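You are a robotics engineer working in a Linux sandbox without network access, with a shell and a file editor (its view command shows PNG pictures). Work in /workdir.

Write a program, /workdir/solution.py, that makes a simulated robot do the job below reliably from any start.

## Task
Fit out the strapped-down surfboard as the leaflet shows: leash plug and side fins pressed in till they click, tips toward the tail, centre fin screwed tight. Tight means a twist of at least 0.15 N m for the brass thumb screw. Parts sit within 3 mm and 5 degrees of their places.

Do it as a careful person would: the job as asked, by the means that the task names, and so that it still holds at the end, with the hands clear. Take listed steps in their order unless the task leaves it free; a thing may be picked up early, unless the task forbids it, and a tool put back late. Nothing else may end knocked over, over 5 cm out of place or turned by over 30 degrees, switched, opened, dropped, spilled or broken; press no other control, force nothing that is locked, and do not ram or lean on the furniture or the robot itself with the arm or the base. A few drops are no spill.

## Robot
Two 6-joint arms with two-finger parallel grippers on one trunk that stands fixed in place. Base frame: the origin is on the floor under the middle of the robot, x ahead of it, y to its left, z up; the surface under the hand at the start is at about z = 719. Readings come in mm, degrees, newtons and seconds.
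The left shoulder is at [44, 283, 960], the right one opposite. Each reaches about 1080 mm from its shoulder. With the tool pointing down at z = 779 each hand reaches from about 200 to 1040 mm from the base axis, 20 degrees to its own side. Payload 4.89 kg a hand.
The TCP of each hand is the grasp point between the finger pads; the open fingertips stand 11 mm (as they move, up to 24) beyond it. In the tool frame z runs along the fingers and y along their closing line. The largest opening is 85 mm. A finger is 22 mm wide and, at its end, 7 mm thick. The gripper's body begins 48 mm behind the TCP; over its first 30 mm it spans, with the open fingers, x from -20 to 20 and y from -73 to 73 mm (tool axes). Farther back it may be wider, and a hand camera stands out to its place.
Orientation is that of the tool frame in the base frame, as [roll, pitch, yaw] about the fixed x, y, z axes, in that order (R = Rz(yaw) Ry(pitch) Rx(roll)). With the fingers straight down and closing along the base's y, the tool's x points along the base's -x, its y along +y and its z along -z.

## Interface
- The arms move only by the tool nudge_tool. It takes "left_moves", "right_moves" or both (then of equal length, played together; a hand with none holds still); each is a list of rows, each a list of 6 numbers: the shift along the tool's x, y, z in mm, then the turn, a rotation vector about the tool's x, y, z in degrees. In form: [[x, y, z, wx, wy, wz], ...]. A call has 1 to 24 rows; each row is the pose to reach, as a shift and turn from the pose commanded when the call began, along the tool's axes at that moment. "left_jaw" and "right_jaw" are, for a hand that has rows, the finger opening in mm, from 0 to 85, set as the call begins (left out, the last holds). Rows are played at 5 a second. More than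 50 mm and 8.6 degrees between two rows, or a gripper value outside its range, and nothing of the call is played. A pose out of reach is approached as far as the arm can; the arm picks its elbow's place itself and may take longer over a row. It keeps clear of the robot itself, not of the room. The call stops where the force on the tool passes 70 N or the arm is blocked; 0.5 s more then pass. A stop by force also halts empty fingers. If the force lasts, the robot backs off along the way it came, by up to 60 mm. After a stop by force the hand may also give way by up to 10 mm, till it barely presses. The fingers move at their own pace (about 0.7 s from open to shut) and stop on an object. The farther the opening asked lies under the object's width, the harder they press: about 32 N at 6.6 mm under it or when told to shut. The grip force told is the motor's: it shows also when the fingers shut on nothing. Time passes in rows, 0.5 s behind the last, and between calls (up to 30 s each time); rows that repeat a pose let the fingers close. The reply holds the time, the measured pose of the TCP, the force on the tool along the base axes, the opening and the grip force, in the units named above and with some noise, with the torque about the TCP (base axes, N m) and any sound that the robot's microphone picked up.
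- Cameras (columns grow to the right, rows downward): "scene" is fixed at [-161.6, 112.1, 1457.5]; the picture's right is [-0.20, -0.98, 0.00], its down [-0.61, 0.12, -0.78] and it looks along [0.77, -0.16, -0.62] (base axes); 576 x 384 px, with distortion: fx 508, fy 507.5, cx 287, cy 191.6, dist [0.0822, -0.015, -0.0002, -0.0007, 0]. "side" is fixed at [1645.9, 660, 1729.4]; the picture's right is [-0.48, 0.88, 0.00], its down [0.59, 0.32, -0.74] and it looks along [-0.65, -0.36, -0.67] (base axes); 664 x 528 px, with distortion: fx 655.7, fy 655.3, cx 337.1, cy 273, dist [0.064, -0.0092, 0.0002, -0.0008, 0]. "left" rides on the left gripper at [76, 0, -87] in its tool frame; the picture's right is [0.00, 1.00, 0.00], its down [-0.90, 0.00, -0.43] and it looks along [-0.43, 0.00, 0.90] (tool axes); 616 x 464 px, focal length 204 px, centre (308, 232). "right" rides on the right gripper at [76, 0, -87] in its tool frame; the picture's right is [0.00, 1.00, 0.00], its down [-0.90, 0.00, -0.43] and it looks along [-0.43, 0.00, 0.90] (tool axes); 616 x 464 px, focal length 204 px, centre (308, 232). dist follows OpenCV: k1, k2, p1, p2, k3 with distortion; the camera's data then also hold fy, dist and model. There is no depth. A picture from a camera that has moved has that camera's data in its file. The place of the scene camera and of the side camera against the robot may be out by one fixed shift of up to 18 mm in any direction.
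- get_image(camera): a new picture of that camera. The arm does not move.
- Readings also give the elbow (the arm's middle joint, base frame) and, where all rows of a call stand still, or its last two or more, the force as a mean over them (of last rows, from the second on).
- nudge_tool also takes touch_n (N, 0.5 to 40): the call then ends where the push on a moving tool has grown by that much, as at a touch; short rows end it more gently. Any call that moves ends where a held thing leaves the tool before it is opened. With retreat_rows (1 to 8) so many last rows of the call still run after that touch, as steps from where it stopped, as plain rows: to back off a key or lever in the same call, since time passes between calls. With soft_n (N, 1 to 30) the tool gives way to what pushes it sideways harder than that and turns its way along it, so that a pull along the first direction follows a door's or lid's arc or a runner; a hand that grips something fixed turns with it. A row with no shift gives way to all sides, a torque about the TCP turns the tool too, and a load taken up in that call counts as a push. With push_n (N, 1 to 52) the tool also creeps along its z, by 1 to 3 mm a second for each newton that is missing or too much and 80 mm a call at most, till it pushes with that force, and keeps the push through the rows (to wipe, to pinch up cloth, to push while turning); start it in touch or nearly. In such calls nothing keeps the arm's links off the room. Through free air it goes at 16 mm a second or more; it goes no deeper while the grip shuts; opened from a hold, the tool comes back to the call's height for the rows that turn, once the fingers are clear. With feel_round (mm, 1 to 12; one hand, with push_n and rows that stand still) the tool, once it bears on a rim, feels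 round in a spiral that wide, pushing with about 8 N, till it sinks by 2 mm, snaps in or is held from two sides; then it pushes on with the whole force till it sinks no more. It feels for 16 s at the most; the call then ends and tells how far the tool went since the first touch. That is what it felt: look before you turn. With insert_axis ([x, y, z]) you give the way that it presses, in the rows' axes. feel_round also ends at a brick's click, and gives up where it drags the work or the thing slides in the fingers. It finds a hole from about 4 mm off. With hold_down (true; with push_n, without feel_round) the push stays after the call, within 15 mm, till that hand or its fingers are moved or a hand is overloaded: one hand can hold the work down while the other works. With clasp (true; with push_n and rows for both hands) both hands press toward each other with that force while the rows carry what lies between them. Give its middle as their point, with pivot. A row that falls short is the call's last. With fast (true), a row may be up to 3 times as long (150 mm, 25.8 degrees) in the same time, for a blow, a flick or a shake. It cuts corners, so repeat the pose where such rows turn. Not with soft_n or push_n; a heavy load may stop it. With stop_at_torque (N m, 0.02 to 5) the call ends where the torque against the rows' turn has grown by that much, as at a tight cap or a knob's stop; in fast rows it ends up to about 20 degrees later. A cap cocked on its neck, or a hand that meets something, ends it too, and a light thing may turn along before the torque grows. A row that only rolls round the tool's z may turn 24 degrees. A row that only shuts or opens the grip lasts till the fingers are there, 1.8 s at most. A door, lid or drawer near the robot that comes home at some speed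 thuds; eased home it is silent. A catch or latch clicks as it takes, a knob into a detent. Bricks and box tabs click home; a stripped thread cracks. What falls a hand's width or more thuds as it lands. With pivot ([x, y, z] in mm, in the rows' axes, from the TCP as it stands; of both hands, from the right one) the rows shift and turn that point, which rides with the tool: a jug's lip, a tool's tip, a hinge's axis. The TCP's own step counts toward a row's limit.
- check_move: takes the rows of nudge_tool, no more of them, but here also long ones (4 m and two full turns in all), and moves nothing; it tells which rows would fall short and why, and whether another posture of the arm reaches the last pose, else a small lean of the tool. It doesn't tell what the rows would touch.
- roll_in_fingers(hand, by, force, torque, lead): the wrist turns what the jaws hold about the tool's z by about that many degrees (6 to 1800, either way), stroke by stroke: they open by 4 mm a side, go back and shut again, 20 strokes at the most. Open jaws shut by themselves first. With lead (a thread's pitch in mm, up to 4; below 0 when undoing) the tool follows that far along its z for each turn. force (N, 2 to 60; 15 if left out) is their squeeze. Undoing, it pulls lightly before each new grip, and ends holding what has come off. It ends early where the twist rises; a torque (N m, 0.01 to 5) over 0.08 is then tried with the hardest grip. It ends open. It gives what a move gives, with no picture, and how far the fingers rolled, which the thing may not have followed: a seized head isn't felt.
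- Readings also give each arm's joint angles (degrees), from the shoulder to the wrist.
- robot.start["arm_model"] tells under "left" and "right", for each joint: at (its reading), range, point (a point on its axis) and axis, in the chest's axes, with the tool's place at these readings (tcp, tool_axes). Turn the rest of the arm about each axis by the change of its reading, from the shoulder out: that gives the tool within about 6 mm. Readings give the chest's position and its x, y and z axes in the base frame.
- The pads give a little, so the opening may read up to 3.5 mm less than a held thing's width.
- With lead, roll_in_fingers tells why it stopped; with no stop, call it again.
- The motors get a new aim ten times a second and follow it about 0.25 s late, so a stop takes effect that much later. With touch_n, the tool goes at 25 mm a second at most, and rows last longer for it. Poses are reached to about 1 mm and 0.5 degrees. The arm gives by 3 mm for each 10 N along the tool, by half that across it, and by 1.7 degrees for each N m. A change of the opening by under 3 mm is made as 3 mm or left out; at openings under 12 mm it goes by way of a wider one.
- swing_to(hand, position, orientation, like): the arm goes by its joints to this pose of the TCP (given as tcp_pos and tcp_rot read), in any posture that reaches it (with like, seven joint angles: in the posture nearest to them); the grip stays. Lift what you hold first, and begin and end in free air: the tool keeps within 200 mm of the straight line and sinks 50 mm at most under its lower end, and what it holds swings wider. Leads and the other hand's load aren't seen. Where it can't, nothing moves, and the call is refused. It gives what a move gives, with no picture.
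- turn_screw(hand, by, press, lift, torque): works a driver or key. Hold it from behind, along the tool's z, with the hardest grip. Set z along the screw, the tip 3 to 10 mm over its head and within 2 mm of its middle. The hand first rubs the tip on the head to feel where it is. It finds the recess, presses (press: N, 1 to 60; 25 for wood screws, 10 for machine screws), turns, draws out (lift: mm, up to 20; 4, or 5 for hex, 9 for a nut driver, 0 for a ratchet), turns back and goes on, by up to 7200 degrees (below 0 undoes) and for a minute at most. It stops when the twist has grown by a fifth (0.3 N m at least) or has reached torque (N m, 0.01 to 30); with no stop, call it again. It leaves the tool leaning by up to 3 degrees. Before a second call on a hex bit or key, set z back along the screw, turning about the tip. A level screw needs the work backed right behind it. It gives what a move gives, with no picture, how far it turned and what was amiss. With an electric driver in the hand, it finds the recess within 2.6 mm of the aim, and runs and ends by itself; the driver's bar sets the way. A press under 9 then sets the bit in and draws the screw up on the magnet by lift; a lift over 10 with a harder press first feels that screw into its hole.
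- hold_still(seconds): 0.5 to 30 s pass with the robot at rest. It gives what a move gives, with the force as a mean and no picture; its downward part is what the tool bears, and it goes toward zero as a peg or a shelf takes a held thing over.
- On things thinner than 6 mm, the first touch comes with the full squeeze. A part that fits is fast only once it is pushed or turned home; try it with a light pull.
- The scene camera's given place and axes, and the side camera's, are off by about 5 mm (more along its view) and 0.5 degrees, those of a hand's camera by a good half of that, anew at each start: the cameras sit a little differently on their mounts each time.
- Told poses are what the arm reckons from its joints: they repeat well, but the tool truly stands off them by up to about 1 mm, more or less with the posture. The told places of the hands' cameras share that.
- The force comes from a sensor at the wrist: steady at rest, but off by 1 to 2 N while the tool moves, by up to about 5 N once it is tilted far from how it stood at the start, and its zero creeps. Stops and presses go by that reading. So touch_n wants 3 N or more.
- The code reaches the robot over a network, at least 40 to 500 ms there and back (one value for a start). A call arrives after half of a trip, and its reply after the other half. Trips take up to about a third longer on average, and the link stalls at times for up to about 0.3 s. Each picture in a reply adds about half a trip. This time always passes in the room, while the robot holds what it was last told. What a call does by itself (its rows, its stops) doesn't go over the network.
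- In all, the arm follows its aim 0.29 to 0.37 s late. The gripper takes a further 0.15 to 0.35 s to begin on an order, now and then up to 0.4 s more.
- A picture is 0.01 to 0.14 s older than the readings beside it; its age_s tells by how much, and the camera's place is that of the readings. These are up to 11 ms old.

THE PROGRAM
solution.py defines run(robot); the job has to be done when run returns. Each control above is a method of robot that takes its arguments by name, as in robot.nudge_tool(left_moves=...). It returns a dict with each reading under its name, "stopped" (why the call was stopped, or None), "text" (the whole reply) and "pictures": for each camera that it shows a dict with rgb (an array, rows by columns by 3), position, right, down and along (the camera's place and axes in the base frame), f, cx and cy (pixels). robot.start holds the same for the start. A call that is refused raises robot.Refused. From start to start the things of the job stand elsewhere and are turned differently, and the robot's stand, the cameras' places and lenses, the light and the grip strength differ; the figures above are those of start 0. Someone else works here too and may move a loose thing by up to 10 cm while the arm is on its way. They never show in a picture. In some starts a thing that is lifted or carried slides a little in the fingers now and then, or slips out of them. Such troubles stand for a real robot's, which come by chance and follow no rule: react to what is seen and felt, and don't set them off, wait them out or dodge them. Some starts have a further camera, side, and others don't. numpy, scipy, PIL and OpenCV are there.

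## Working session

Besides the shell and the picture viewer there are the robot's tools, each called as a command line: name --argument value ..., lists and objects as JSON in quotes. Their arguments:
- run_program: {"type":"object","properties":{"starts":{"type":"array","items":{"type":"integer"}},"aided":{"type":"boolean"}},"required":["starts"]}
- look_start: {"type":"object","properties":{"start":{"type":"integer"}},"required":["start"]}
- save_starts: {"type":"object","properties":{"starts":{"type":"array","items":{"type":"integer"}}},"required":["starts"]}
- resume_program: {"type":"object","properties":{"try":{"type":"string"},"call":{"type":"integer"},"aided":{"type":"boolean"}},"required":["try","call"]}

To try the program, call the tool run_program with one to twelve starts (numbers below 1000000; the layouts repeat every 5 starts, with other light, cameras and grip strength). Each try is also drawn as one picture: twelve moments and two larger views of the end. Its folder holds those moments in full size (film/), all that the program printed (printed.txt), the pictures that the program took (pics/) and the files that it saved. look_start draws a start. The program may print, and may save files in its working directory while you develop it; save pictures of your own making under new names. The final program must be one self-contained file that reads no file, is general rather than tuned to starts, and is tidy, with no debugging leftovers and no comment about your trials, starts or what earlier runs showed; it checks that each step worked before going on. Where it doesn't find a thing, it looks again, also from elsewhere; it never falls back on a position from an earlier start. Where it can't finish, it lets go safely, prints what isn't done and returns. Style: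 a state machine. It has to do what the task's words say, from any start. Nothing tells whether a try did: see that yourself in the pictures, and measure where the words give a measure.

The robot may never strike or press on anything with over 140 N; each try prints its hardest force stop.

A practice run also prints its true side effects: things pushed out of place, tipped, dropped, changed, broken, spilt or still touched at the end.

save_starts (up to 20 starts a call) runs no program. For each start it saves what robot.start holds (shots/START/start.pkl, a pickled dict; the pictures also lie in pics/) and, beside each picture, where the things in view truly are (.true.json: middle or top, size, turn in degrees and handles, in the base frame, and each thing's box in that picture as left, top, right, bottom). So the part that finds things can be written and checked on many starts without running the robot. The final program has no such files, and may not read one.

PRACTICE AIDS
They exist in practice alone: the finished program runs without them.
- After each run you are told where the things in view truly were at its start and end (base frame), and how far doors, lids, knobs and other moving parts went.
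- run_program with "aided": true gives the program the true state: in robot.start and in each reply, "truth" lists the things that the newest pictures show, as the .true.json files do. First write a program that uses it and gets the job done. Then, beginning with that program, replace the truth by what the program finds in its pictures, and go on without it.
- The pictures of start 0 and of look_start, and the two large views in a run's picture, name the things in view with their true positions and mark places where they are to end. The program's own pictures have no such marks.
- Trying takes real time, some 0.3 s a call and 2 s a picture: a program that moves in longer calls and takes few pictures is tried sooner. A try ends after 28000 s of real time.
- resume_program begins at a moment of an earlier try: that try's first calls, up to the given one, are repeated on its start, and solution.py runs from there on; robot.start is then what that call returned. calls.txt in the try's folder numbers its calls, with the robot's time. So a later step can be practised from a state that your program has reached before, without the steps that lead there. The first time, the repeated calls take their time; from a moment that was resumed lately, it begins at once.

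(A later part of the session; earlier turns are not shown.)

```bash
cd /workdir && cp -r src /tmp/src_v015 && wc -l src/*.py && cat src/1_base.py src/2_arm.py
```

```text
  224 src/1_base.py
  220 src/2_arm.py
  418 src/3_vision.py
  287 src/4_plan.py
  537 src/5_job.py
 1686 total
"""Fits out a strapped-down surfboard in the order of its leaflet.

Leash plug, centre fin, thumb screw, the two orange fins, the two yellow fins.  A state
machine (class Job) takes each part through fetching, carrying, entering, fastening and
inspecting.  Lengths are in mm, angles in degrees, and poses are 4 x 4 matrices.

The frames of the board, the rack and the fins have x toward the tail and z up.
"""
import itertools
from collections import namedtuple
from enum import Enum, auto

import cv2
import numpy as np
from numpy.linalg import inv, norm
from scipy import ndimage
from scipy.optimize import least_squares
from scipy.spatial import cKDTree
from scipy.spatial.transform import Rotation


class Trouble(Exception):
    """A step did not work out."""


# ------------------------------------------------------------------------------ geometry

UP = np.array([0.0, 0.0, 1.0])


def pose(x=0.0, y=0.0, z=0.0, rx=0.0, ry=0.0, rz=0.0):
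    """The pose with this shift and this rotation vector."""
    matrix = np.eye(4)
    matrix[:3, :3] = Rotation.from_rotvec([rx, ry, rz], degrees=True).as_matrix()
    matrix[:3, 3] = x, y, z
    return matrix


def six(matrix):
    """The shift and the rotation vector of a pose."""
    return np.r_[matrix[:3, 3], Rotation.from_matrix(matrix[:3, :3]).as_rotvec(degrees=True)]


def apply(matrix, points):
    return np.asarray(points, float) @ matrix[:3, :3].T + matrix[:3, 3]


def raised(matrix, height):
    return pose(z=height) @ matrix


def placed(matrix, point):
    """The same orientation at another point."""
    return pose(*(point - matrix[:3, 3])) @ matrix


def between(first, second, share):
    return first @ pose(*(six(inv(first) @ second) * share))


def gap(first, second):
    """The distance and the angle from one pose to another."""
    change = six(inv(first) @ second)
    return norm(change[:3]), norm(change[3:])


def unit(vectors):
    return vectors / (norm(vectors, axis=-1, keepdims=True) + 1e-12)


def heading(vector):
    return np.degrees(np.arctan2(vector[1], vector[0]))


def tilt(matrix):
    return np.degrees(np.arccos(np.clip(matrix[2, 2], -1, 1)))


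def wrap(angle, period=360.0):
    return (angle + period / 2) % period - period / 2


DOWN = pose(ry=180)


# -------------------------------------------------------------------------------- shapes
# An outline is an array (n, 3, 3): for each sample its point, tangent and outward direction.

def line_edges(start, end, outward, spacing):
    start, end = np.array(start, float), np.array(end, float)
    count = max(1, round(norm(end - start) / spacing))
    return np.array([(start + (end - start) * (i + 0.5) / count, unit(end - start), outward)
                     for i in range(count)])


def ring_edges(centre, radius, count):
    angles = (np.arange(count) + 0.5) * 2 * np.pi / count
    outward = np.c_[np.cos(angles), np.sin(angles), np.zeros(count)]
    return np.stack([outward * radius + centre, np.cross(UP, outward), outward], axis=1)


def box_edges(x, y, length, width, corner):
    """The straight sides of a level rectangle with rounded corners."""
    a, b = length / 2, width / 2
    sides = []
    for s in (1, -1):
        sides.append(line_edges((x - a + corner, y + s * b, 0), (x + a - corner, y + s * b, 0), (0, s, 0), 5))
        sides.append(line_edges((x + s * a, y - b + corner, 0), (x + s * a, y + b - corner, 0), (s, 0, 0), 1.5))
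    return np.vstack(sides)


def profile_edges(corners, spacing):
    """A line through (x, z) corners that runs clockwise round a fin seen from -y."""
    return np.vstack([line_edges((a[0], 0, a[1]), (b[0], 0, b[1]),
                                 unit(np.array([a[1] - b[1], 0, b[0] - a[0]])), spacing)
                      for a, b in zip(corners, corners[1:])])


def silhouette(profile, thickness, eye):
    """The samples of a plate's profile that are not seen edge on, each on the face that bounds the plate."""
    outline = profile[np.abs(unit(eye - profile[:, 0])[:, 1]) > 0.28]
    facing = np.sum((eye - outline[:, 0]) * outline[:, 2], axis=1)
    outline[:, 0, 1] = -np.sign(facing * eye[1]) * thickness / 2
    return outline


# The hue of a paint, how far it may stray, and the saturation under which a pixel is too dull for it.
Paint = namedtuple("Paint", "hue width dull")


class Fin:
    """A fin; its origin is the middle of the blade's foot, with the tab below it.

    Of all parts: the foot lies `depth` under the origin and has surely entered its mouth once it
    is `entry` deep; the origin is `standing` over the board when stood in, and `seated` when home.
    """

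    depth, entry, standing, seated = 15.0, 6.0, 1.2, 0.5

    def __init__(self, name, paint, blade, half_tab, thickness, tongue=()):
        self.name, self.paint, self.thickness = name, paint, thickness
        self.height = blade[:, 1].max()
        tab = [(half_tab, -3), (half_tab, -self.depth), (-half_tab, -self.depth), *(tongue or [(-half_tab, -3)])]
        self.blade_edges, self.tab_edges = profile_edges(blade, 5), profile_edges(tab, 3)
        self.corners = np.insert(np.vstack([blade, tab]), 1, 0, axis=1)
        self.core = self.height * np.array([(x, 0, z) for x, z in (
            (-0.3, 0.12), (-0.15, 0.35), (0.0, 0.55), (0.2, 0.7), (0.4, 0.82), (0.55, 0.91), (0.22, 0.45))])
        self.middle = self.height * np.array([0.08, 0, 0.4])
        self.crown = self.blade_edges[:, 0]
        rim = np.vstack([self.blade_edges, self.tab_edges[::2]])
        self.inside = np.vstack([self.core, rim[::3, 0] - 4 * rim[::3, 2]])
        self.hull = np.vstack([self.middle + (rim[::skip, 0] - self.middle) * share
                               for skip, share in ((1, 1), (2, 0.75), (3, 0.5), (6, 0.25))])

    def outline(self, eye):
        return np.vstack([silhouette(self.blade_edges, 3.0, eye), silhouette(self.tab_edges, self.thickness, eye)])


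class Round:
    """The plug or the screw; its origin is the middle of its top face, which shows a sharp ring.

    drums: radius, top and bottom of the head and of what lies below it.
    rests: for each way that it can lie, its tilt and the height of the head's middle.
    """

    def __init__(self, name, paint, ring, drums, rests, entry, standing, seated):
        self.name, self.paint, self.drums, self.rests = name, paint, drums, rests
        self.depth, self.entry, self.standing, self.seated = -drums[-1][2], entry, standing, seated
        self.radius, self.head = drums[0][0], -drums[0][2]
        self.ring = ring_edges((0, 0, 0), ring, 40)
        self.core = ring_edges((0, 0, 0), 10.3, 9)[:, 0]
        self.middle = -UP * self.head / 2
        self.crown = np.vstack([ring_edges((0, 0, z), self.radius, 12)[:, 0] for z in drums[0][1:]])
        self.hull = np.vstack([self.crown, -UP * self.depth])

    def outline(self, eye):
        """The drums' sides and the bounding half of each rim, but for what the head hides."""
        pieces = []
        across = unit(np.cross(UP, eye))
        for radius, top, bottom in self.drums:
            for z, end in ((top, 1), (bottom, -1)):
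                rim = ring_edges((0, 0, z), radius, round(2 * radius))
                facing = np.sum(unit(eye - rim[:, 0]) * rim[:, 2], axis=1)
                pieces.append(rim[facing < 0 if end * (eye[2] - z) > 0 else facing > 0.2])
            if abs(unit(eye)[2]) < 0.75:
                pieces += [line_edges(out * radius + UP * top, out * radius + UP * bottom, out, 2.5)
                           for out in (across, -across)]
        outline = np.vstack(pieces)
        rays = outline[:, :1] + unit(eye - outline[:, :1]) * np.arange(2, 40, 2)[:, None]
        in_head = (norm(rays[..., :2], axis=2) < self.radius - 0.5) & (rays[..., 2] < -2) & (rays[..., 2] > -self.head)
        return outline[~in_head.any(axis=1)]


BLADE = np.array([(-54.3, 0), (-44.8, 18.3), (-33.7, 38.3), (-20.5, 58.3), (-8, 71.5), (10, 86), (24, 95),
                  (41, 103.3), (56.4, 108.8), (69, 112), (75, 109.5), (78, 105), (71, 97.5), (60.5, 88),
                  (52.1, 78.3), (44.5, 63.3), (41.8, 48), (41.8, 33.3), (46.3, 14), (53.5, 0)])
ORANGE = Fin("orange side fin", Paint(16, 9, 0.45), BLADE, 44, 6.6)
YELLOW = Fin("yellow side fin", Paint(40, 9, 0.55), BLADE * (0.797, 0.812), 35, 6.6)
TEAL = Fin("teal centre fin", Paint(187, 22, 0.15), BLADE * (1.065, 1.205), 50, 8.8, [(-50, -8), (-100, -8), (-100, -2)])
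PLUG = Round("leash plug", Paint(2, 10, 0.3), 8.9, drums=[(11.9, -1.5, -18)],
             rests=[(0, 9), (180, 9), (90, 11.9)], entry=2.8, standing=14.0, seated=2.5)
SCREW = Round("thumb screw", Paint(39, 10, 0.35), 10.8, drums=[(11.9, -1.5, -12), (5.5, -12, -19), (2, -19, -31)],
              rests=[(0, 13), (180, 6), (90, 11.9), (62, 13.3)], entry=4.0, standing=23.0, seated=18.2)

# The centre fin's tab runs on ahead of its blade as a tongue with the screw's hole.
TONGUE_EDGES = np.vstack([line_edges((-98, s * 4.4, -2), (-60, s * 4.4, -2), (0, s, 0), 3) for s in (1, -1)]
                         + [line_edges((-100, -3, -2), (-100, 3, -2), (-1, 0, 0), 1),
                            ring_edges((-88, 0, -2), 2.3, 12) * [[1], [1], [-1]]])

# The board's origin is the middle of the plug's cup.  Flanges: x, y, length, width.
FLANGES = np.array([(0, 0, 35.8, 35.8), (-138.1, 0, 173.2, 31.5),
                    (-150, 110, 93.5, 29), (-150, -110, 93.5, 29),
                    (-300, 135, 111.4, 29), (-300, -135, 111.4, 29)])
BOARD_EDGES = np.vstack([ring_edges((0, 0, 0), FLANGES[0, 2] / 2, 32)]
                        + [box_edges(*flange, 9) for flange in FLANGES[1:]])
BOARD_PLAN = ((-1030, -800, -450, -300, -200, -120, -40, 0, 35), (60, 200, 215, 200, 183, 162, 131, 110, 80))
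BOARD_OVER_TABLE = 90.7

# The rack's origin is the foot of the blade in its middle slot.
RACK_SLOTS = (-106, -53, 0, 53, 106)
RACK_BOLTS = [(x, y, -1) for x in (-60.2, 60.2) for y in (-118.5, 118.5)]
RACK_SCREW = (-97, -102, 18)
RACK_PLAN = ((-110, 70), (-127, 127))
RACK_OVER_TABLE = 19.0


# ---------------------------------------------------------------------------------- arms

Posture = namedtuple("Posture", "slack roll ease balls")
CAMERA = np.array([76.0, 0.0, -87.0])


def fingertip(opening):
    """How far the fingertips stand beyond the TCP; the fingers swing on 57 mm links."""
    return np.sqrt(57.15 ** 2 - (opening / 2 - 5.5) ** 2) - 32.9


def hand_balls(opening):
    """Balls (x, y, z, radius) in the tool frame that cover the hand, but for its very tips."""
    y, z = opening / 2, fingertip(opening)
    knuckle = 54 + opening / 10
    finger = [(y + 7, z - 22, 11), (y + 14, z - 42, 15), ((y + 22 + knuckle) / 2, -46, 15), (knuckle, -68, 15)]
    balls = [(0, s * out, back, radius) for s in (1, -1) for out, back, radius in finger]
    balls += [(x, s * (y + 4), z - back, 4) for x in (-7, 7) for s in (1, -1) for back in (7, 15)]
    balls += [(0, s * 18, -68, 20) for s in (1, -1)] + [(77, s * 22, -98, 18) for s in (1, 0, -1)]
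    return np.array(balls + [(0, 0, -110, 42), (-42, 0, -98, 22), (0, 0, -155, 45), (0, 0, -200, 45)])


def hand_blocks(opening):
    """Convex blocks in the tool frame that cover what the hand hides from its own camera."""
    y, z = opening / 2, fingertip(opening)
    pad = [(11, y, z), (11, y + 8, z), (11, y + 15, z - 12), (11, y, z - 40), (11, y + 17, z - 40)]
    links = [(20, y - 1, z - 38), (20, y + 30, z - 42), (20, 5, -75), (20, 75, -75)]
    blocks = [[(sx * a, sy * b, c) for a, b, c in block for sx in (1, -1)]
              for block in (pad, links) for sy in (1, -1)]
    return blocks + [[(a, sy * 40, c) for a, c in ((-30, -45), (20, -48), (38, -82)) for sy in (1, -1)]]


def rows_through(stations, step):
    """Poses `step` mm apart on straight lines from the first station through the others."""
    rows = []
    for start, end in zip(stations, stations[1:]):
        distance, angle = gap(start, end)
        count = int(np.ceil(max(distance / step, angle / min(7.0, step), 1)))
        rows += [between(start, end, (i + 1) / count) for i in range(count)]
    return rows


class Link:
    """The line to the robot; it keeps the newest readings and all that was heard."""

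    def __init__(self, robot):
        self.robot = robot
        self.readings = robot.start
        self.sounds = []

    def call(self, control, **arguments):
        try:
            reply = getattr(self.robot, control)(**arguments)
        except self.robot.Refused as refusal:
            raise Trouble(f"{control} was refused: {refusal}") from refusal
        self.sounds += [line for line in reply["text"].splitlines() if line.startswith("heard")]
        if "left_tcp_pos" in reply:
            self.readings = reply
        return reply

    def clicks(self):
        return sum("snap" in sound or "click" in sound for sound in self.sounds)


class Arm:
    """One arm with its hand and camera.

    Rows count from the commanded pose, which is never told, and sticking joints leave the
    hand a little off it.  So `aim` follows that pose with a Kalman filter.
    """

    def __init__(self, link, name):
        self.link, self.name = link, name
        self.side = 1 if name == "left" else -1
        self.mount = np.eye(4)
        self.bias = np.zeros(3)
        self.gains = np.ones(3)
        self.calibrated = False
        self.zero = np.zeros(3)
        self.reset_aim()
        model = link.robot.start["arm_model"][name]
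        joints = np.array(model["point"]) + link.readings["chest position"]
        across = np.array(model["axis"][1])
        self.base = joints[0]
        self.upper, self.fore = (norm(np.cross(joints[i + 1] - joints[i], across)) for i in (2, 3))
        self.offset = abs((joints[5] - joints[0]) @ across)
        self.neck, self.length = np.abs(np.array(model["axis"][5:]) @ np.subtract(model["tcp"], model["point"][5]))

    def read(self, what):
        return self.link.readings[f"{self.name}_{what}"]

    @property
    def tool(self):
        turn = Rotation.from_euler("xyz", self.read("tcp_rot"), degrees=True)
        return pose(*self.read("tcp_pos") - self.bias, *turn.as_rotvec(degrees=True))

    @property
    def opening(self):
        return self.read("grip_width")

    @property
    def balls(self):
        return self.posture(self.aim, self.opening).balls

    @property
    def force(self):
        return np.array(self.link.readings.get(f"{self.name}_mean force", self.read("wrist_force"))) - self.zero

    def tare(self):
        self.zero = self.zero + self.force

    def reset_aim(self):
        self.aim = self.tool
        self.doubt = np.diag([0.5] * 3 + [0.25] * 3) ** 2

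    def posture(self, tool, opening=30):
        """For a pose of the tool: the reach left over, the last joint's angle, the ease (0 where the
        arm is cramped, at a limit or at a singularity, 1 well clear of that), and balls round the arm."""
        wrist = tool[:3, 3] - self.length * tool[:3, 2]
        out = wrist - self.base
        swing = np.arctan2(out[1], out[0]) + self.side * np.arcsin(min(1, self.offset / norm(out[:2])))
        ahead = np.array([np.cos(swing), np.sin(swing), 0])
        across = np.cross(UP, ahead)
        neck = unit(np.cross(tool[:3, 2], across))
        bend = wrist - self.neck * neck
        end = bend + self.side * self.offset * across
        span = norm(end - self.base)
        cosine = (self.upper ** 2 + span ** 2 - self.fore ** 2) / (2 * self.upper * span)
        rise = np.arcsin((end - self.base)[2] / span) + np.arccos(np.clip(cosine, -1, 1))
        elbow = self.base + self.upper * (np.cos(rise) * ahead + np.sin(rise) * UP)
        links = [wrist, wrist - 20 * tool[:3, 2], (wrist + bend) / 2, bend, bend - 20 * neck, (bend + end) / 2]
        links += [end + (elbow - end) * share for share in np.linspace(0, 1, 9)]
        hand = hand_balls(opening)
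        balls = np.vstack([np.c_[apply(tool, hand[:, :3]), hand[:, 3]], np.c_[links, np.full(len(links), 52)]])
        roll = np.degrees(np.arctan2(neck @ tool[:3, 1], -neck @ tool[:3, 0]))
        ease = min((172 - abs(roll)) / 10, (0.93 - abs(tool[:3, 2] @ across)) / 0.08,
                   ((end - self.base) @ ahead - 120) / 30, (span - 220) / 20)
        return Posture(self.upper + self.fore - span, roll, ease, balls)

    def reaches(self, tool, slack, ease=1):
        posture = self.posture(tool)
        return posture.ease >= ease and posture.slack >= slack

    def within_reach(self, tool, slack=6):
        """The pose itself, or else drawn in toward the shoulder."""
        inward = unit((self.base - tool[:3, 3]) * (1, 1, 0))
        for _ in range(4):
            tool = pose(*inward * max(0, slack - self.posture(tool).slack)) @ tool
        return tool

    def rolled(self, tool, roll):
        """The tool turned about its own axis, so that the last joint stands at this angle."""
        return tool @ pose(rz=wrap(roll - self.posture(tool).roll))

    def upright(self, point, roll=0.0):
        return self.rolled(placed(DOWN, point), roll)

    def sweep(self, start, end):
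        """Stations up to the end pose that turn the wrist the way that its limits allow."""
        rolls = [self.posture(tool).roll for tool in (start, end)]
        count = int(max(gap(start, end)[1] / 40, abs(rolls[1] - rolls[0]) / 90))
        stations = []
        for share in np.linspace(0, 1, count + 2)[1:-1]:
            mixed = start + (end - start) * share
            along = unit(mixed[:3, 2])
            lean = unit(np.cross(-UP, along)) * np.degrees(np.arccos(np.clip(-along[2], -1, 1)))
            stations.append(self.rolled(pose(*mixed[:3, 3], *lean) @ DOWN, np.interp(share, (0, 1), rolls)))
        return stations + [end]

    def move(self, *stations, step=40.0, jaw=None, touch=None, rest=2):
        """Goes straight through the stations, `step` mm a row.  False if the robot stopped short."""
        path = rows_through((self.aim,) + stations, step)
        path += [path[-1] if path else self.aim] * rest
        for first in range(0, len(path), 24):
            batch = path[first:first + 24]
            order = {f"{self.name}_moves": [six(inv(self.aim) @ row).tolist() for row in batch]}
            if jaw is not None and first == 0:
                order[f"{self.name}_jaw"] = min(jaw, 85)
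            if touch:
                order["touch_n"] = touch
            stopped = self.link.call("nudge_tool", **order)["stopped"]
            if stopped:
                if "row's line" in stopped:
                    self._follow(min(rows_through([self.aim] + batch, 0.2), key=lambda row: gap(row, self.tool)[0]))
                else:
                    self.reset_aim()
                if "left the tool" in stopped:
                    raise Trouble(f"the part slipped out of the {self.name} hand")
                return False
            self._follow(batch[-1])
        return True

    def _follow(self, aim):
        carry = np.eye(6)
        carry[:3, 3:] = np.radians(np.cross(np.eye(3), aim[:3, 3] - self.aim[:3, 3])).T
        self.doubt = carry @ self.doubt @ carry.T + np.diag([0.03] * 3 + [0.003] * 3) ** 2
        self.aim = aim

    def glide(self, *stations, **options):
        """A move that ends in free air, where the reading shows how the commanded pose stands."""
        if not self.move(*stations, **options):
            raise Trouble(f"the {self.name} arm stopped: {self.link.readings['stopped']}")
        tool = self.tool
        error = np.r_[tool[:3, 3] - self.aim[:3, 3], six(tool @ inv(self.aim))[3:]]
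        if norm(error[:3]) > 8:
            self.reset_aim()
            raise Trouble(f"the {self.name} arm fell short by {norm(error[:3]):.0f} mm")
        gain = self.doubt @ inv(self.doubt + np.diag([0.4] * 3 + [0.2] * 3) ** 2)
        change = gain @ error
        self.doubt = self.doubt - gain @ self.doubt
        self.aim = placed(pose(0, 0, 0, *change[3:]) @ self.aim, self.aim[:3, 3] + change[:3])
        self.tare()

    def set_jaw(self, opening):
        self.move(jaw=opening, rest=7)

    def look(self):
        return View(self.link.call("get_image", camera=self.name)["pictures"][self.name], self)
```

```bash
cd /workdir && cat src/3_vision.py
```

```text
# -------------------------------------------------------------------------------- vision

Fit = namedtuple("Fit", "pose share count")


class View:
    """A picture with its camera."""

    def __init__(self, picture, arm=None):
        self.rgb = cv2.GaussianBlur(np.asarray(picture["rgb"], np.float32), (0, 0), 0.7)
        turn = Rotation.from_matrix(np.c_[picture["right"], picture["down"], picture["along"]])
        self.told = pose(*picture["position"], *turn.as_rotvec(degrees=True))
        self.focal = np.array([picture["f"], picture.get("fy", picture["f"])])
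        self.centre = np.array([picture["cx"], picture["cy"]]) - 0.5
        self.bulge = picture.get("dist", (0, 0))[:2]
        self.camera, self.gains = self.told, np.ones(3)
        self.hidden = np.zeros(self.rgb.shape[:2], np.uint8)
        self.arm = arm  # DBG
        if arm:
            self.camera, self.gains = pose(*-arm.bias) @ self.told @ arm.mount, arm.gains
            self.hide_hand(arm)

    def _stretch(self, flat):
        square = np.minimum(np.sum(flat ** 2, axis=-1, keepdims=True), 2)
        return 1 + self.bulge[0] * square + self.bulge[1] * square ** 2

    def pixels(self, points):
        """Where points given in the camera's frame show."""
        flat = points[..., :2] / np.maximum(points[..., 2:], 1)
        return flat * self._stretch(flat) * self.focal + self.centre

    def project(self, points):
        return self.pixels(apply(inv(self.camera), points))

    def on_level(self, pixels, height):
        """Where the rays of these pixels meet a level plane."""
        flat = (pixels - self.centre) / self.focal
        flat = flat / self._stretch(flat / self._stretch(flat))
        rays = np.c_[flat, np.ones(len(flat))] @ self.camera[:3, :3].T
        eye = self.camera[:3, 3]
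        return eye + rays * (height - eye[2]) / np.minimum(rays[:, 2:], -1e-3)

    def hide(self, points, margin):
        """Leaves what lies behind these points out of all searches."""
        hull = cv2.convexHull(np.clip(self.project(points), -5000, 5000).round().astype(np.int32))
        cv2.fillConvexPoly(self.hidden, hull, 1)
        cv2.polylines(self.hidden, [hull], True, 1, 2 * margin)

    def hide_hand(self, arm):
        for block in hand_blocks(arm.opening):
            self.hide(apply(arm.tool, block), 3 if arm.calibrated else 10)

    def sample(self, pixels, image=None):
        """The values at a grid of pixels, and whether each is in plain sight."""
        grid = np.clip(pixels, -9, 9999).astype(np.float32)
        values = cv2.remap(self.rgb if image is None else image, grid, None, cv2.INTER_LINEAR,
                           borderMode=cv2.BORDER_REPLICATE)
        return values, cv2.remap(self.hidden, grid, None, cv2.INTER_NEAREST, borderValue=1) == 0

    def balance(self, board):
        """Finds the gains that make the board's paint white in this camera."""
        spots = [(x, y, 0) for x in range(-330, 0, 30) for y in (-65, -40, 40, 65)]
        values, in_sight = self.sample(self.project(apply(board, spots))[None])
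        values = values[in_sight]
        values = values[(values.min(axis=1) > 0.6 * values.max(axis=1)) & (values.min(axis=1) > 70)]
        if len(values) >= 8:
            self.gains = np.median(values.mean(axis=1, keepdims=True) / values, axis=0)
        return self.gains

    def likeness(self, shape):
        """From 0 to 1: how much each pixel looks like the paint of this part."""
        hsv = cv2.cvtColor(np.float32(self.rgb * self.gains), cv2.COLOR_RGB2HSV)
        hue, width, dull = shape.paint
        return np.exp(-0.5 * (wrap(hsv[..., 0] - hue) / width) ** 2) * np.clip((hsv[..., 1] - dull) / 0.25, 0, 1)


def dark_to_light(inner, outer):
    """Judges the edge of a dark flange on the white board."""
    return (outer.min(axis=-1) > 1.25 * inner.min(axis=-1) + 10) & (inner.min(axis=-1) > 0.5 * inner.max(axis=-1))


def hollow(inner, outer):
    """Judges the edge of the dark well in the plug."""
    return inner[..., 0] < 0.8 * outer[..., 0]


def any_edge(inner, outer):
    return np.ones(inner.shape[:2])


def paint_ends(colour):
    """Judges edges that have this colour inside and another one outside."""
    def tint(rgb):
        return (rgb + 4) / np.sum(rgb + 4, axis=-1, keepdims=True)

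    def judge(inner, outer):
        near, far = (norm(tint(side) - tint(colour), axis=-1) for side in (inner, outer))
        return np.exp(-(near / 0.16) ** 2) * np.clip(0.25 + (far - near) / 0.06, 0.02, 1)
    return judge


def find_edges(view, to_camera, outline, judge, reach):
    """Seeks each sample of an outline within `reach` pixels.

    Returns the points found, their pixels and normals, and how many samples were in sight.
    """
    points = outline[:, 0]
    at, ahead, outside = (view.pixels(apply(to_camera, points + 0.2 * shift))
                          for shift in (0, outline[:, 1], outline[:, 2]))
    along = unit(ahead - at)
    normal = along[:, ::-1] * (1, -1)
    normal *= np.sign(np.sum(normal * (outside - at), axis=1, keepdims=True))
    steps = np.arange(-reach - 2.5, reach + 2.51, 0.5)
    grid = at[:, None] + steps[:, None] * normal[:, None]
    profile = np.mean([view.sample(grid + shift * along[:, None])[0] for shift in (-1, 0, 1)], axis=0)
    in_sight = view.sample(grid)[1]
    slope = profile[:, 6:-2] - profile[:, 2:-6]
    grey = slope.mean(axis=-1, keepdims=True)
    strength = norm(grey + 2 * (slope - grey), axis=-1)
    score = strength * judge(profile[:, :-8], profile[:, 8:]) * in_sight[:, :-8] * in_sight[:, 8:]
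    score *= np.exp(-0.5 * (steps[4:-4] / reach) ** 2)
    peaks = (strength[:, 1:-1] >= strength[:, :-2]) & (strength[:, 1:-1] > strength[:, 2:])
    score = score[:, 1:-1] * peaks
    rows, best = np.arange(len(points)), score.argmax(axis=1)
    before, top, after = (strength[rows, best + i] for i in range(3))
    shift = steps[5:-5][best] + 0.25 * (before - after) / np.minimum(before - 2 * top + after, -1e-6)
    found = score[rows, best] > 7
    pixels = at + shift[:, None] * normal
    return points[found], pixels[found], normal[found], int(in_sight[:, len(steps) // 2].sum())


def adjust(sightings, to_camera, spread, reaches):
    """Finds the numbers that lay outlines on the edges in the pictures.

    sightings: (view, outline, judge); to_camera(numbers, view) poses the outline; spread is how
    far from zero each number is expected.  Returns the numbers, and the share and the count of
    samples that then lie on an edge.
    """
    spread = np.r_[spread, 0.4]
    free = spread > 0
    scaled = np.zeros(free.sum())

    def numbers(values):
        full = np.zeros(len(spread))
        full[free] = values * spread[free]
        return full[:-1], full[-1]

    def misses(values):
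        guess, bloom = numbers(values)
        poses = {view: to_camera(guess, view) for view in views}
        return np.concatenate([np.sum((view.pixels(apply(poses[view], points)) - pixels) * normal, axis=1) + bloom
                               for view, points, pixels, normal, _ in edges])

    def costs(values):
        miss = misses(values) / softness
        return np.r_[np.sign(miss) * np.sqrt(np.log1p(miss ** 2)), values]

    views = {view for view, _, _ in sightings}
    for reach in reaches:
        softness = max(0.6, reach / 4)
        edges = [(view, *find_edges(view, to_camera(numbers(scaled)[0], view), outline, judge, reach))
                 for view, outline, judge in sightings]
        scaled = least_squares(costs, scaled, max_nfev=25).x
    count = int(np.sum(np.abs(misses(scaled)) < 1.2))
    return numbers(scaled)[0], count / max(1, sum(edge[-1] for edge in edges)), count


def fit_pose(sightings, guess, spread, reaches, axes=None):
    """Refines the pose of a thing; spread is given along and about these axes, or else its own."""
    sightings = [sighting for sighting in sightings if len(sighting[1])]
    if not sightings:
        return Fit(guess, 0.0, 0)
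    axes = guess if axes is None else axes
    within = inv(axes) @ guess
    change, share, count = adjust(
        sightings, lambda x, view: inv(view.camera) @ axes @ pose(*x) @ within, spread, reaches)
    return Fit(axes @ pose(*change) @ within, share, count)


def best_of(fits):
    """The fit with the most samples on an edge, less those that found none."""
    return max(fits, key=lambda fit: fit.count * (2 - 1 / max(fit.share, 0.01)) - 1000 * (fit.share < 0.3))


def board_sightings(views):
    return [(view, BOARD_EDGES, dark_to_light) for view in views]


def fit_mount(views, guess):
    """How a hand's camera truly sits on its mount, and the level pose of the board that the views show."""
    found, share, count = adjust(
        board_sightings(views), lambda x, view: inv(view.told @ pose(*x[:6])) @ guess @ pose(*x[6:]),
        (3, 3, 4, 0.5, 0.5, 0.5, 8, 8, 8, 0.1, 0.1, 2), (14, 8, 4, 2, 2))
    return pose(*found[:6]), Fit(guess @ pose(*found[6:9], rz=found[11]), share, count)


def colour_of(view, shape, where):
    values, in_sight = view.sample(view.project(apply(where, shape.core))[None])
    return np.median(values[in_sight] if in_sight.any() else values[0], axis=0)


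def fit_part(views, shape, guess, spread, reaches, axes=None, floor=0.0):
    """Refines the pose of a part by what shows of it above the floor's height."""
    sightings = []
    for view in views:
        eye = apply(inv(guess), view.camera[:3, 3])
        outline = shape.outline(eye)
        outline = outline[apply(guess, outline[:, 0])[:, 2] > floor]
        if isinstance(shape, Fin):
            sightings.append((view, outline, paint_ends(colour_of(view, shape, guess))))
        else:
            sightings.append((view, outline, any_edge))
            if unit(eye)[2] > 0.3:
                sightings.append((view, shape.ring, hollow if shape is PLUG else any_edge))
    return fit_pose(sightings, guess, spread, reaches, axes)


def fit_resting(views, shape, guess, floor):
    """Refines the pose of a loose part on a floor of this height; an upright plug gets the turn of its bar."""
    axes = pose(*apply(guess, shape.middle))
    if isinstance(shape, Fin):
        return fit_part(views, shape, guess, (4, 4, 4, 4, 4, 4), (6, 3, 2), axes, (floor + 4) * (tilt(guess) < 60))
    lying = abs(guess[2, 2]) < 0.9
    fit = fit_part(views, shape, guess, (3, 3, 0.6 * len(views), 0, 0, 15 * lying), (6, 3, 2), axes, floor - 1)
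    if shape is PLUG and tilt(guess) < 10:
        return fit._replace(pose=fit.pose @ pose(rz=bar_turn(views, fit.pose)))
    return fit


def paint_share(views, shape, where):
    """How much a part at this pose would have its own colour in the pictures."""
    points = apply(where, shape.middle + 0.8 * (shape.crown - shape.middle))
    samples = [view.sample(view.project(points)[None], view.likeness(shape)) for view in views]
    return sum(values[in_sight].sum() for values, in_sight in samples) / sum(1 + seen.sum() for _, seen in samples)


def board_near(view, board, place):
    """The board's pose as this picture shows it round a place on it, if enough flanges are in sight."""
    point = place[:3, 3] * (1, 1, 0)
    outline = BOARD_EDGES - [point, (0, 0, 0), (0, 0, 0)]
    outline = outline[norm(outline[:, 0], axis=1) < 130]
    fit = fit_pose([(view, outline, dark_to_light)], board @ pose(*point), (1.5, 1.5, 0.7, 0, 0, 0.3), (4, 2, 2))
    print('  board near', six(inv(board @ pose(*point)) @ fit.pose), round(fit.share, 2), fit.count)  # DBG
    return fit.pose @ pose(*-point) if fit.share > 0.6 and fit.count > 25 else board


def find_board(view, height):
    """Matches dark patches on white with the pattern of the flanges; its scale gives the height."""
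    white = cv2.morphologyEx(view.rgb.min(axis=2), cv2.MORPH_CLOSE, np.ones((41, 41), np.uint8))
    dark = (view.rgb.max(axis=2) < 0.65 * white) & (white > 60) & (view.hidden == 0)
    count, labels, stats, _ = cv2.connectedComponentsWithStats(dark.astype(np.uint8))
    patches = []
    for label in range(1, count):
        if 12 < stats[label, cv2.CC_STAT_AREA] < 8000:
            flat = view.on_level(np.argwhere(labels == label)[:, ::-1], height)[:, :2]
            middle, size, _ = cv2.minAreaRect(flat.astype(np.float32))
            if 18 < max(size) < 260 and 12 < min(size) < 60:
                patches.append((complex(*middle), max(size)))
    if len(patches) < 3:
        return None
    middles, lengths = (np.array(column) for column in zip(*patches))
    pattern = FLANGES[:, 0] + 1j * FLANGES[:, 1]
    best, match = 2.3, None
    for i, j in itertools.permutations(range(len(patches)), 2):
        for a, b in itertools.combinations(range(len(pattern)), 2):
            turn = (middles[i] - middles[j]) / (pattern[a] - pattern[b])
            if 0.65 < abs(turn) < 1.5:
                expected = (pattern - pattern[a]) * turn + middles[i]
                miss = np.abs(expected[:, None] - middles) + 0.5 * np.abs(FLANGES[:, 2:3] * abs(turn) - lengths)
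                score = np.maximum(0, 1 - miss.min(axis=1) / 20).sum()
                if score > best:
                    best, match = score, (expected[0], turn)
    if match is None:
        return None
    cup, turn = match
    eye = view.camera[:3, 3]
    guess = pose(*(eye + ((cup.real, cup.imag, height) - eye) / abs(turn)), rz=np.angle(turn, deg=True))
    fit = fit_pose(board_sightings([view]), guess, (10, 10, 10, 0, 0, 3), (5, 3, 2))
    return fit if fit.share > 0.5 and fit.count > 120 else None


def level_grid(frame, half, pitch):
    ticks = np.arange(-half, half + 0.01, pitch)
    x, y = np.meshgrid(ticks, ticks)
    return apply(frame, np.dstack([x, y, np.zeros_like(x)]))


def find_rack(views, around, half, pitch, turns):
    """Seeks a teal fin between side fins of either colour, on a level grid round a pose.

    Returns the rack's pose, the fin in each slot and a score from 0 to 1.
    """
    grid = level_grid(around, half + 150, pitch)
    evidence = {}
    for fin in (TEAL, ORANGE, YELLOW):
        paint = [view.likeness(fin) for view in views]
        evidence[fin] = []
        for spot in fin.core:
            values, in_sight = np.swapaxes([view.sample(view.project(grid + UP * spot[2]), image)
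                                            for view, image in zip(views, paint)], 0, 1)
            doubt = 0.3
            mean = (np.sum(np.sqrt(values) * in_sight, axis=0) / (in_sight.sum(axis=0) + doubt)) ** 2
            evidence[fin].append(mean.astype(np.float32))

    def blade(fin, y, turn):
        shifts = apply(pose(rz=turn), fin.core + (0, y, 0))[:, :2] / pitch
        return np.mean([cv2.warpAffine(layer, np.c_[np.eye(2), -shift], layer.shape)
                        for layer, shift in zip(evidence[fin], shifts)], axis=0)

    orders = [order[:2] + (TEAL,) + order[2:] for order in set(itertools.permutations((ORANGE, YELLOW) * 2))]
    best = (None, None, 0.0)
    for turn in turns:
        scores = {(fin, y): np.log(blade(fin, y, turn) + 0.02)
                  for y in RACK_SLOTS for fin in ((ORANGE, YELLOW) if y else (TEAL,))}
        for order in orders:
            total = np.exp((sum(scores[key] for key in zip(order, RACK_SLOTS)) + scores[TEAL, 0]) / 6)
            cell = np.unravel_index(total.argmax(), total.shape)
            if total[cell] > best[2]:
                best = placed(around @ pose(rz=turn), grid[cell]), order, total[cell]
    return best


def fit_rack(views, guess, stock, spread, reaches):
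    """Refines the rack's pose by its bolts and by the fins in it; stock maps a slot's y to its fin."""
    bolts = np.vstack([ring_edges(bolt, 4, 12) for bolt in RACK_BOLTS])
    sightings = [(view, bolts, any_edge) for view in views]
    for view, (y, fin) in itertools.product(views, stock.items()):
        outline = fin.outline(apply(inv(guess @ pose(y=y)), view.camera[:3, 3]))
        outline = outline[outline[:, 0, 2] > 0]
        if fin is TEAL:
            outline = np.vstack([outline, TONGUE_EDGES])
        sightings.append((view, outline + [(0, y, 0), (0, 0, 0), (0, 0, 0)],
                          paint_ends(colour_of(view, fin, guess @ pose(y=y)))))
    return fit_pose(sightings, guess, spread, reaches)


def round_spots(views, shape, ground):
    """The points of a grid over which two views see a patch like this round part, the likeliest first."""
    middles = ground + 12 * UP
    scores = []
    for view in views:
        ray = unit(middles - view.camera[:3, 3])
        across = unit(np.cross(ray, view.camera[:3, 1]))
        paint, bounded, painted = view.likeness(shape), 0, 0
        for x, y, _ in ring_edges((0, 0, 0), 1, 12)[:, 0]:
            inner, outer = (view.project(middles + radius * (x * across + y * np.cross(ray, across))) for radius in (8.5, 17))
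            (within, in_sight), (around, _) = view.sample(inner), view.sample(outer)
            bounded += np.minimum(5 * norm(within - around, axis=-1) / (norm(around, axis=-1) + 20), 1) * in_sight / 12
            painted += view.sample(inner, paint)[0] * (1 - 0.5 * view.sample(outer, paint)[0]) / 12
        scores.append(cv2.blur(bounded ** 3 * (0.1 + np.minimum(painted, 0.4)), (2, 2)))
    total = np.sort(scores, axis=0)[-2:].prod(axis=0)
    peaks = (total == ndimage.maximum_filter(total, 7)) & (total > 0.002)
    print('  spots', -np.sort(-total[peaks])[:6] * 100)  # DBG
    return ground[peaks][np.argsort(-total[peaks])]


def bar_turn(views, plug):
    """The turn of the plug's bright bar against the pose given."""
    turns, across = np.arange(-110, 110, 1.0), np.arange(-4, 4.1, 0.25)
    spots = np.array([[(x, y, -3.0) for x in (-7, -6, -5, -4, 4, 5, 6, 7)] for y in across])
    points = np.array([apply(plug @ pose(rz=turn), spots) for turn in turns])
    values = sum(view.sample(view.project(points).reshape(len(turns), -1, 2))[0] for view in views)
    light = values[..., 1:].reshape(len(turns), len(across), -1).mean(axis=2)
    return wrap(turns[ndimage.gaussian_filter(light, (5, 3), mode="constant").max(axis=1).argmax()], 180)


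def resting_poses(shape, point):
    """The ways in which a round part may lie on this point of the ground."""
    return [pose(*point + UP * height, rz=turn) @ pose(ry=-lean) @ pose(*-shape.middle)
            for lean, height in shape.rests for turn in range(0, 360, 30 if lean % 180 else 360)]


def fin_poses(views, fin, ground, upright):
    """The likeliest poses of a fin that lies, leans or stands over a grid of points on the ground.

    Many poses climb at random toward having the fin's colour inside their outline and not round it.
    """
    chance = np.random.default_rng(0)
    paints = [np.float32(np.where(view.hidden, 0.3, view.likeness(fin))) for view in views]
    spots = np.vstack([fin.corners, fin.inside]) - fin.middle

    def contrast(middles, turns):
        points = middles[:, None] + spots @ turns.inv().as_matrix()
        total = 0
        for view, paint in zip(views, paints):
            outline, inside = np.split(view.project(points), [len(fin.corners)], axis=1)
            outward = (np.roll(outline, -1, axis=1) - np.roll(outline, 1, axis=1))[..., ::-1] * (1, -1)
            outward *= np.sign(np.sum(outward * outline, axis=(1, 2), keepdims=True))
            for sign, pixels in ((1, inside), (-1, outline + 3 * unit(outward))):
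                total += sign * cv2.remap(paint, np.float32(pixels), None, cv2.INTER_LINEAR).mean(axis=1)
        return total / len(views)

    points = np.vstack([ground[::2, ::2] + UP * height for height in (4, 35, 55)])
    votes = sum(np.prod(view.sample(view.project(points), paint), axis=0) for view, paint in zip(views, paints))
    weights = np.float64(votes).ravel() ** 6 + 1e-9
    count = 8000
    middles = chance.choice(points.reshape(-1, 3), 3 * count, p=weights / weights.sum())
    turns = Rotation.concatenate([
        Rotation.from_rotvec(chance.normal(0, 0.1, (count, 3))) * Rotation.from_matrix(upright[:3, :3]),
        Rotation.from_euler("xz", np.c_[chance.choice((-90, 90), count), chance.uniform(0, 360, count)], degrees=True),
        Rotation.from_quat(chance.normal(size=(count, 4)))])
    kept = (np.argsort(-contrast(middles, turns).reshape(3, count))[:, :60] + count * np.c_[0:3]).ravel()
    for stride in np.geomspace(12, 0.8, 40):
        brood = np.repeat(kept, 10)
        steps = chance.normal(size=(len(brood), 6)) * stride * (np.arange(len(brood)) % 10 > 0)[:, None]
        middles = middles[brood] + 0.6 * steps[:, :3]
        turns = Rotation.from_rotvec(steps[:, 3:], degrees=True) * turns[brood]
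        scores = contrast(middles, turns)
        kept = scores.reshape(-1, 10).argmax(axis=1) + np.arange(0, len(brood), 10)
    poses = []
    for i in kept[np.argsort(-scores[kept])]:
        found = pose(*middles[i], *turns[i].as_rotvec(degrees=True)) @ pose(*-fin.middle)
        if scores[i] > 0.2 and all(sum(gap(found, other)) > 30 for other in poses):
            poses.append(found)
            if len(poses) < 4: print('  fin pose', round(scores[i], 2), six(found))  # DBG
    return poses[:6]
```

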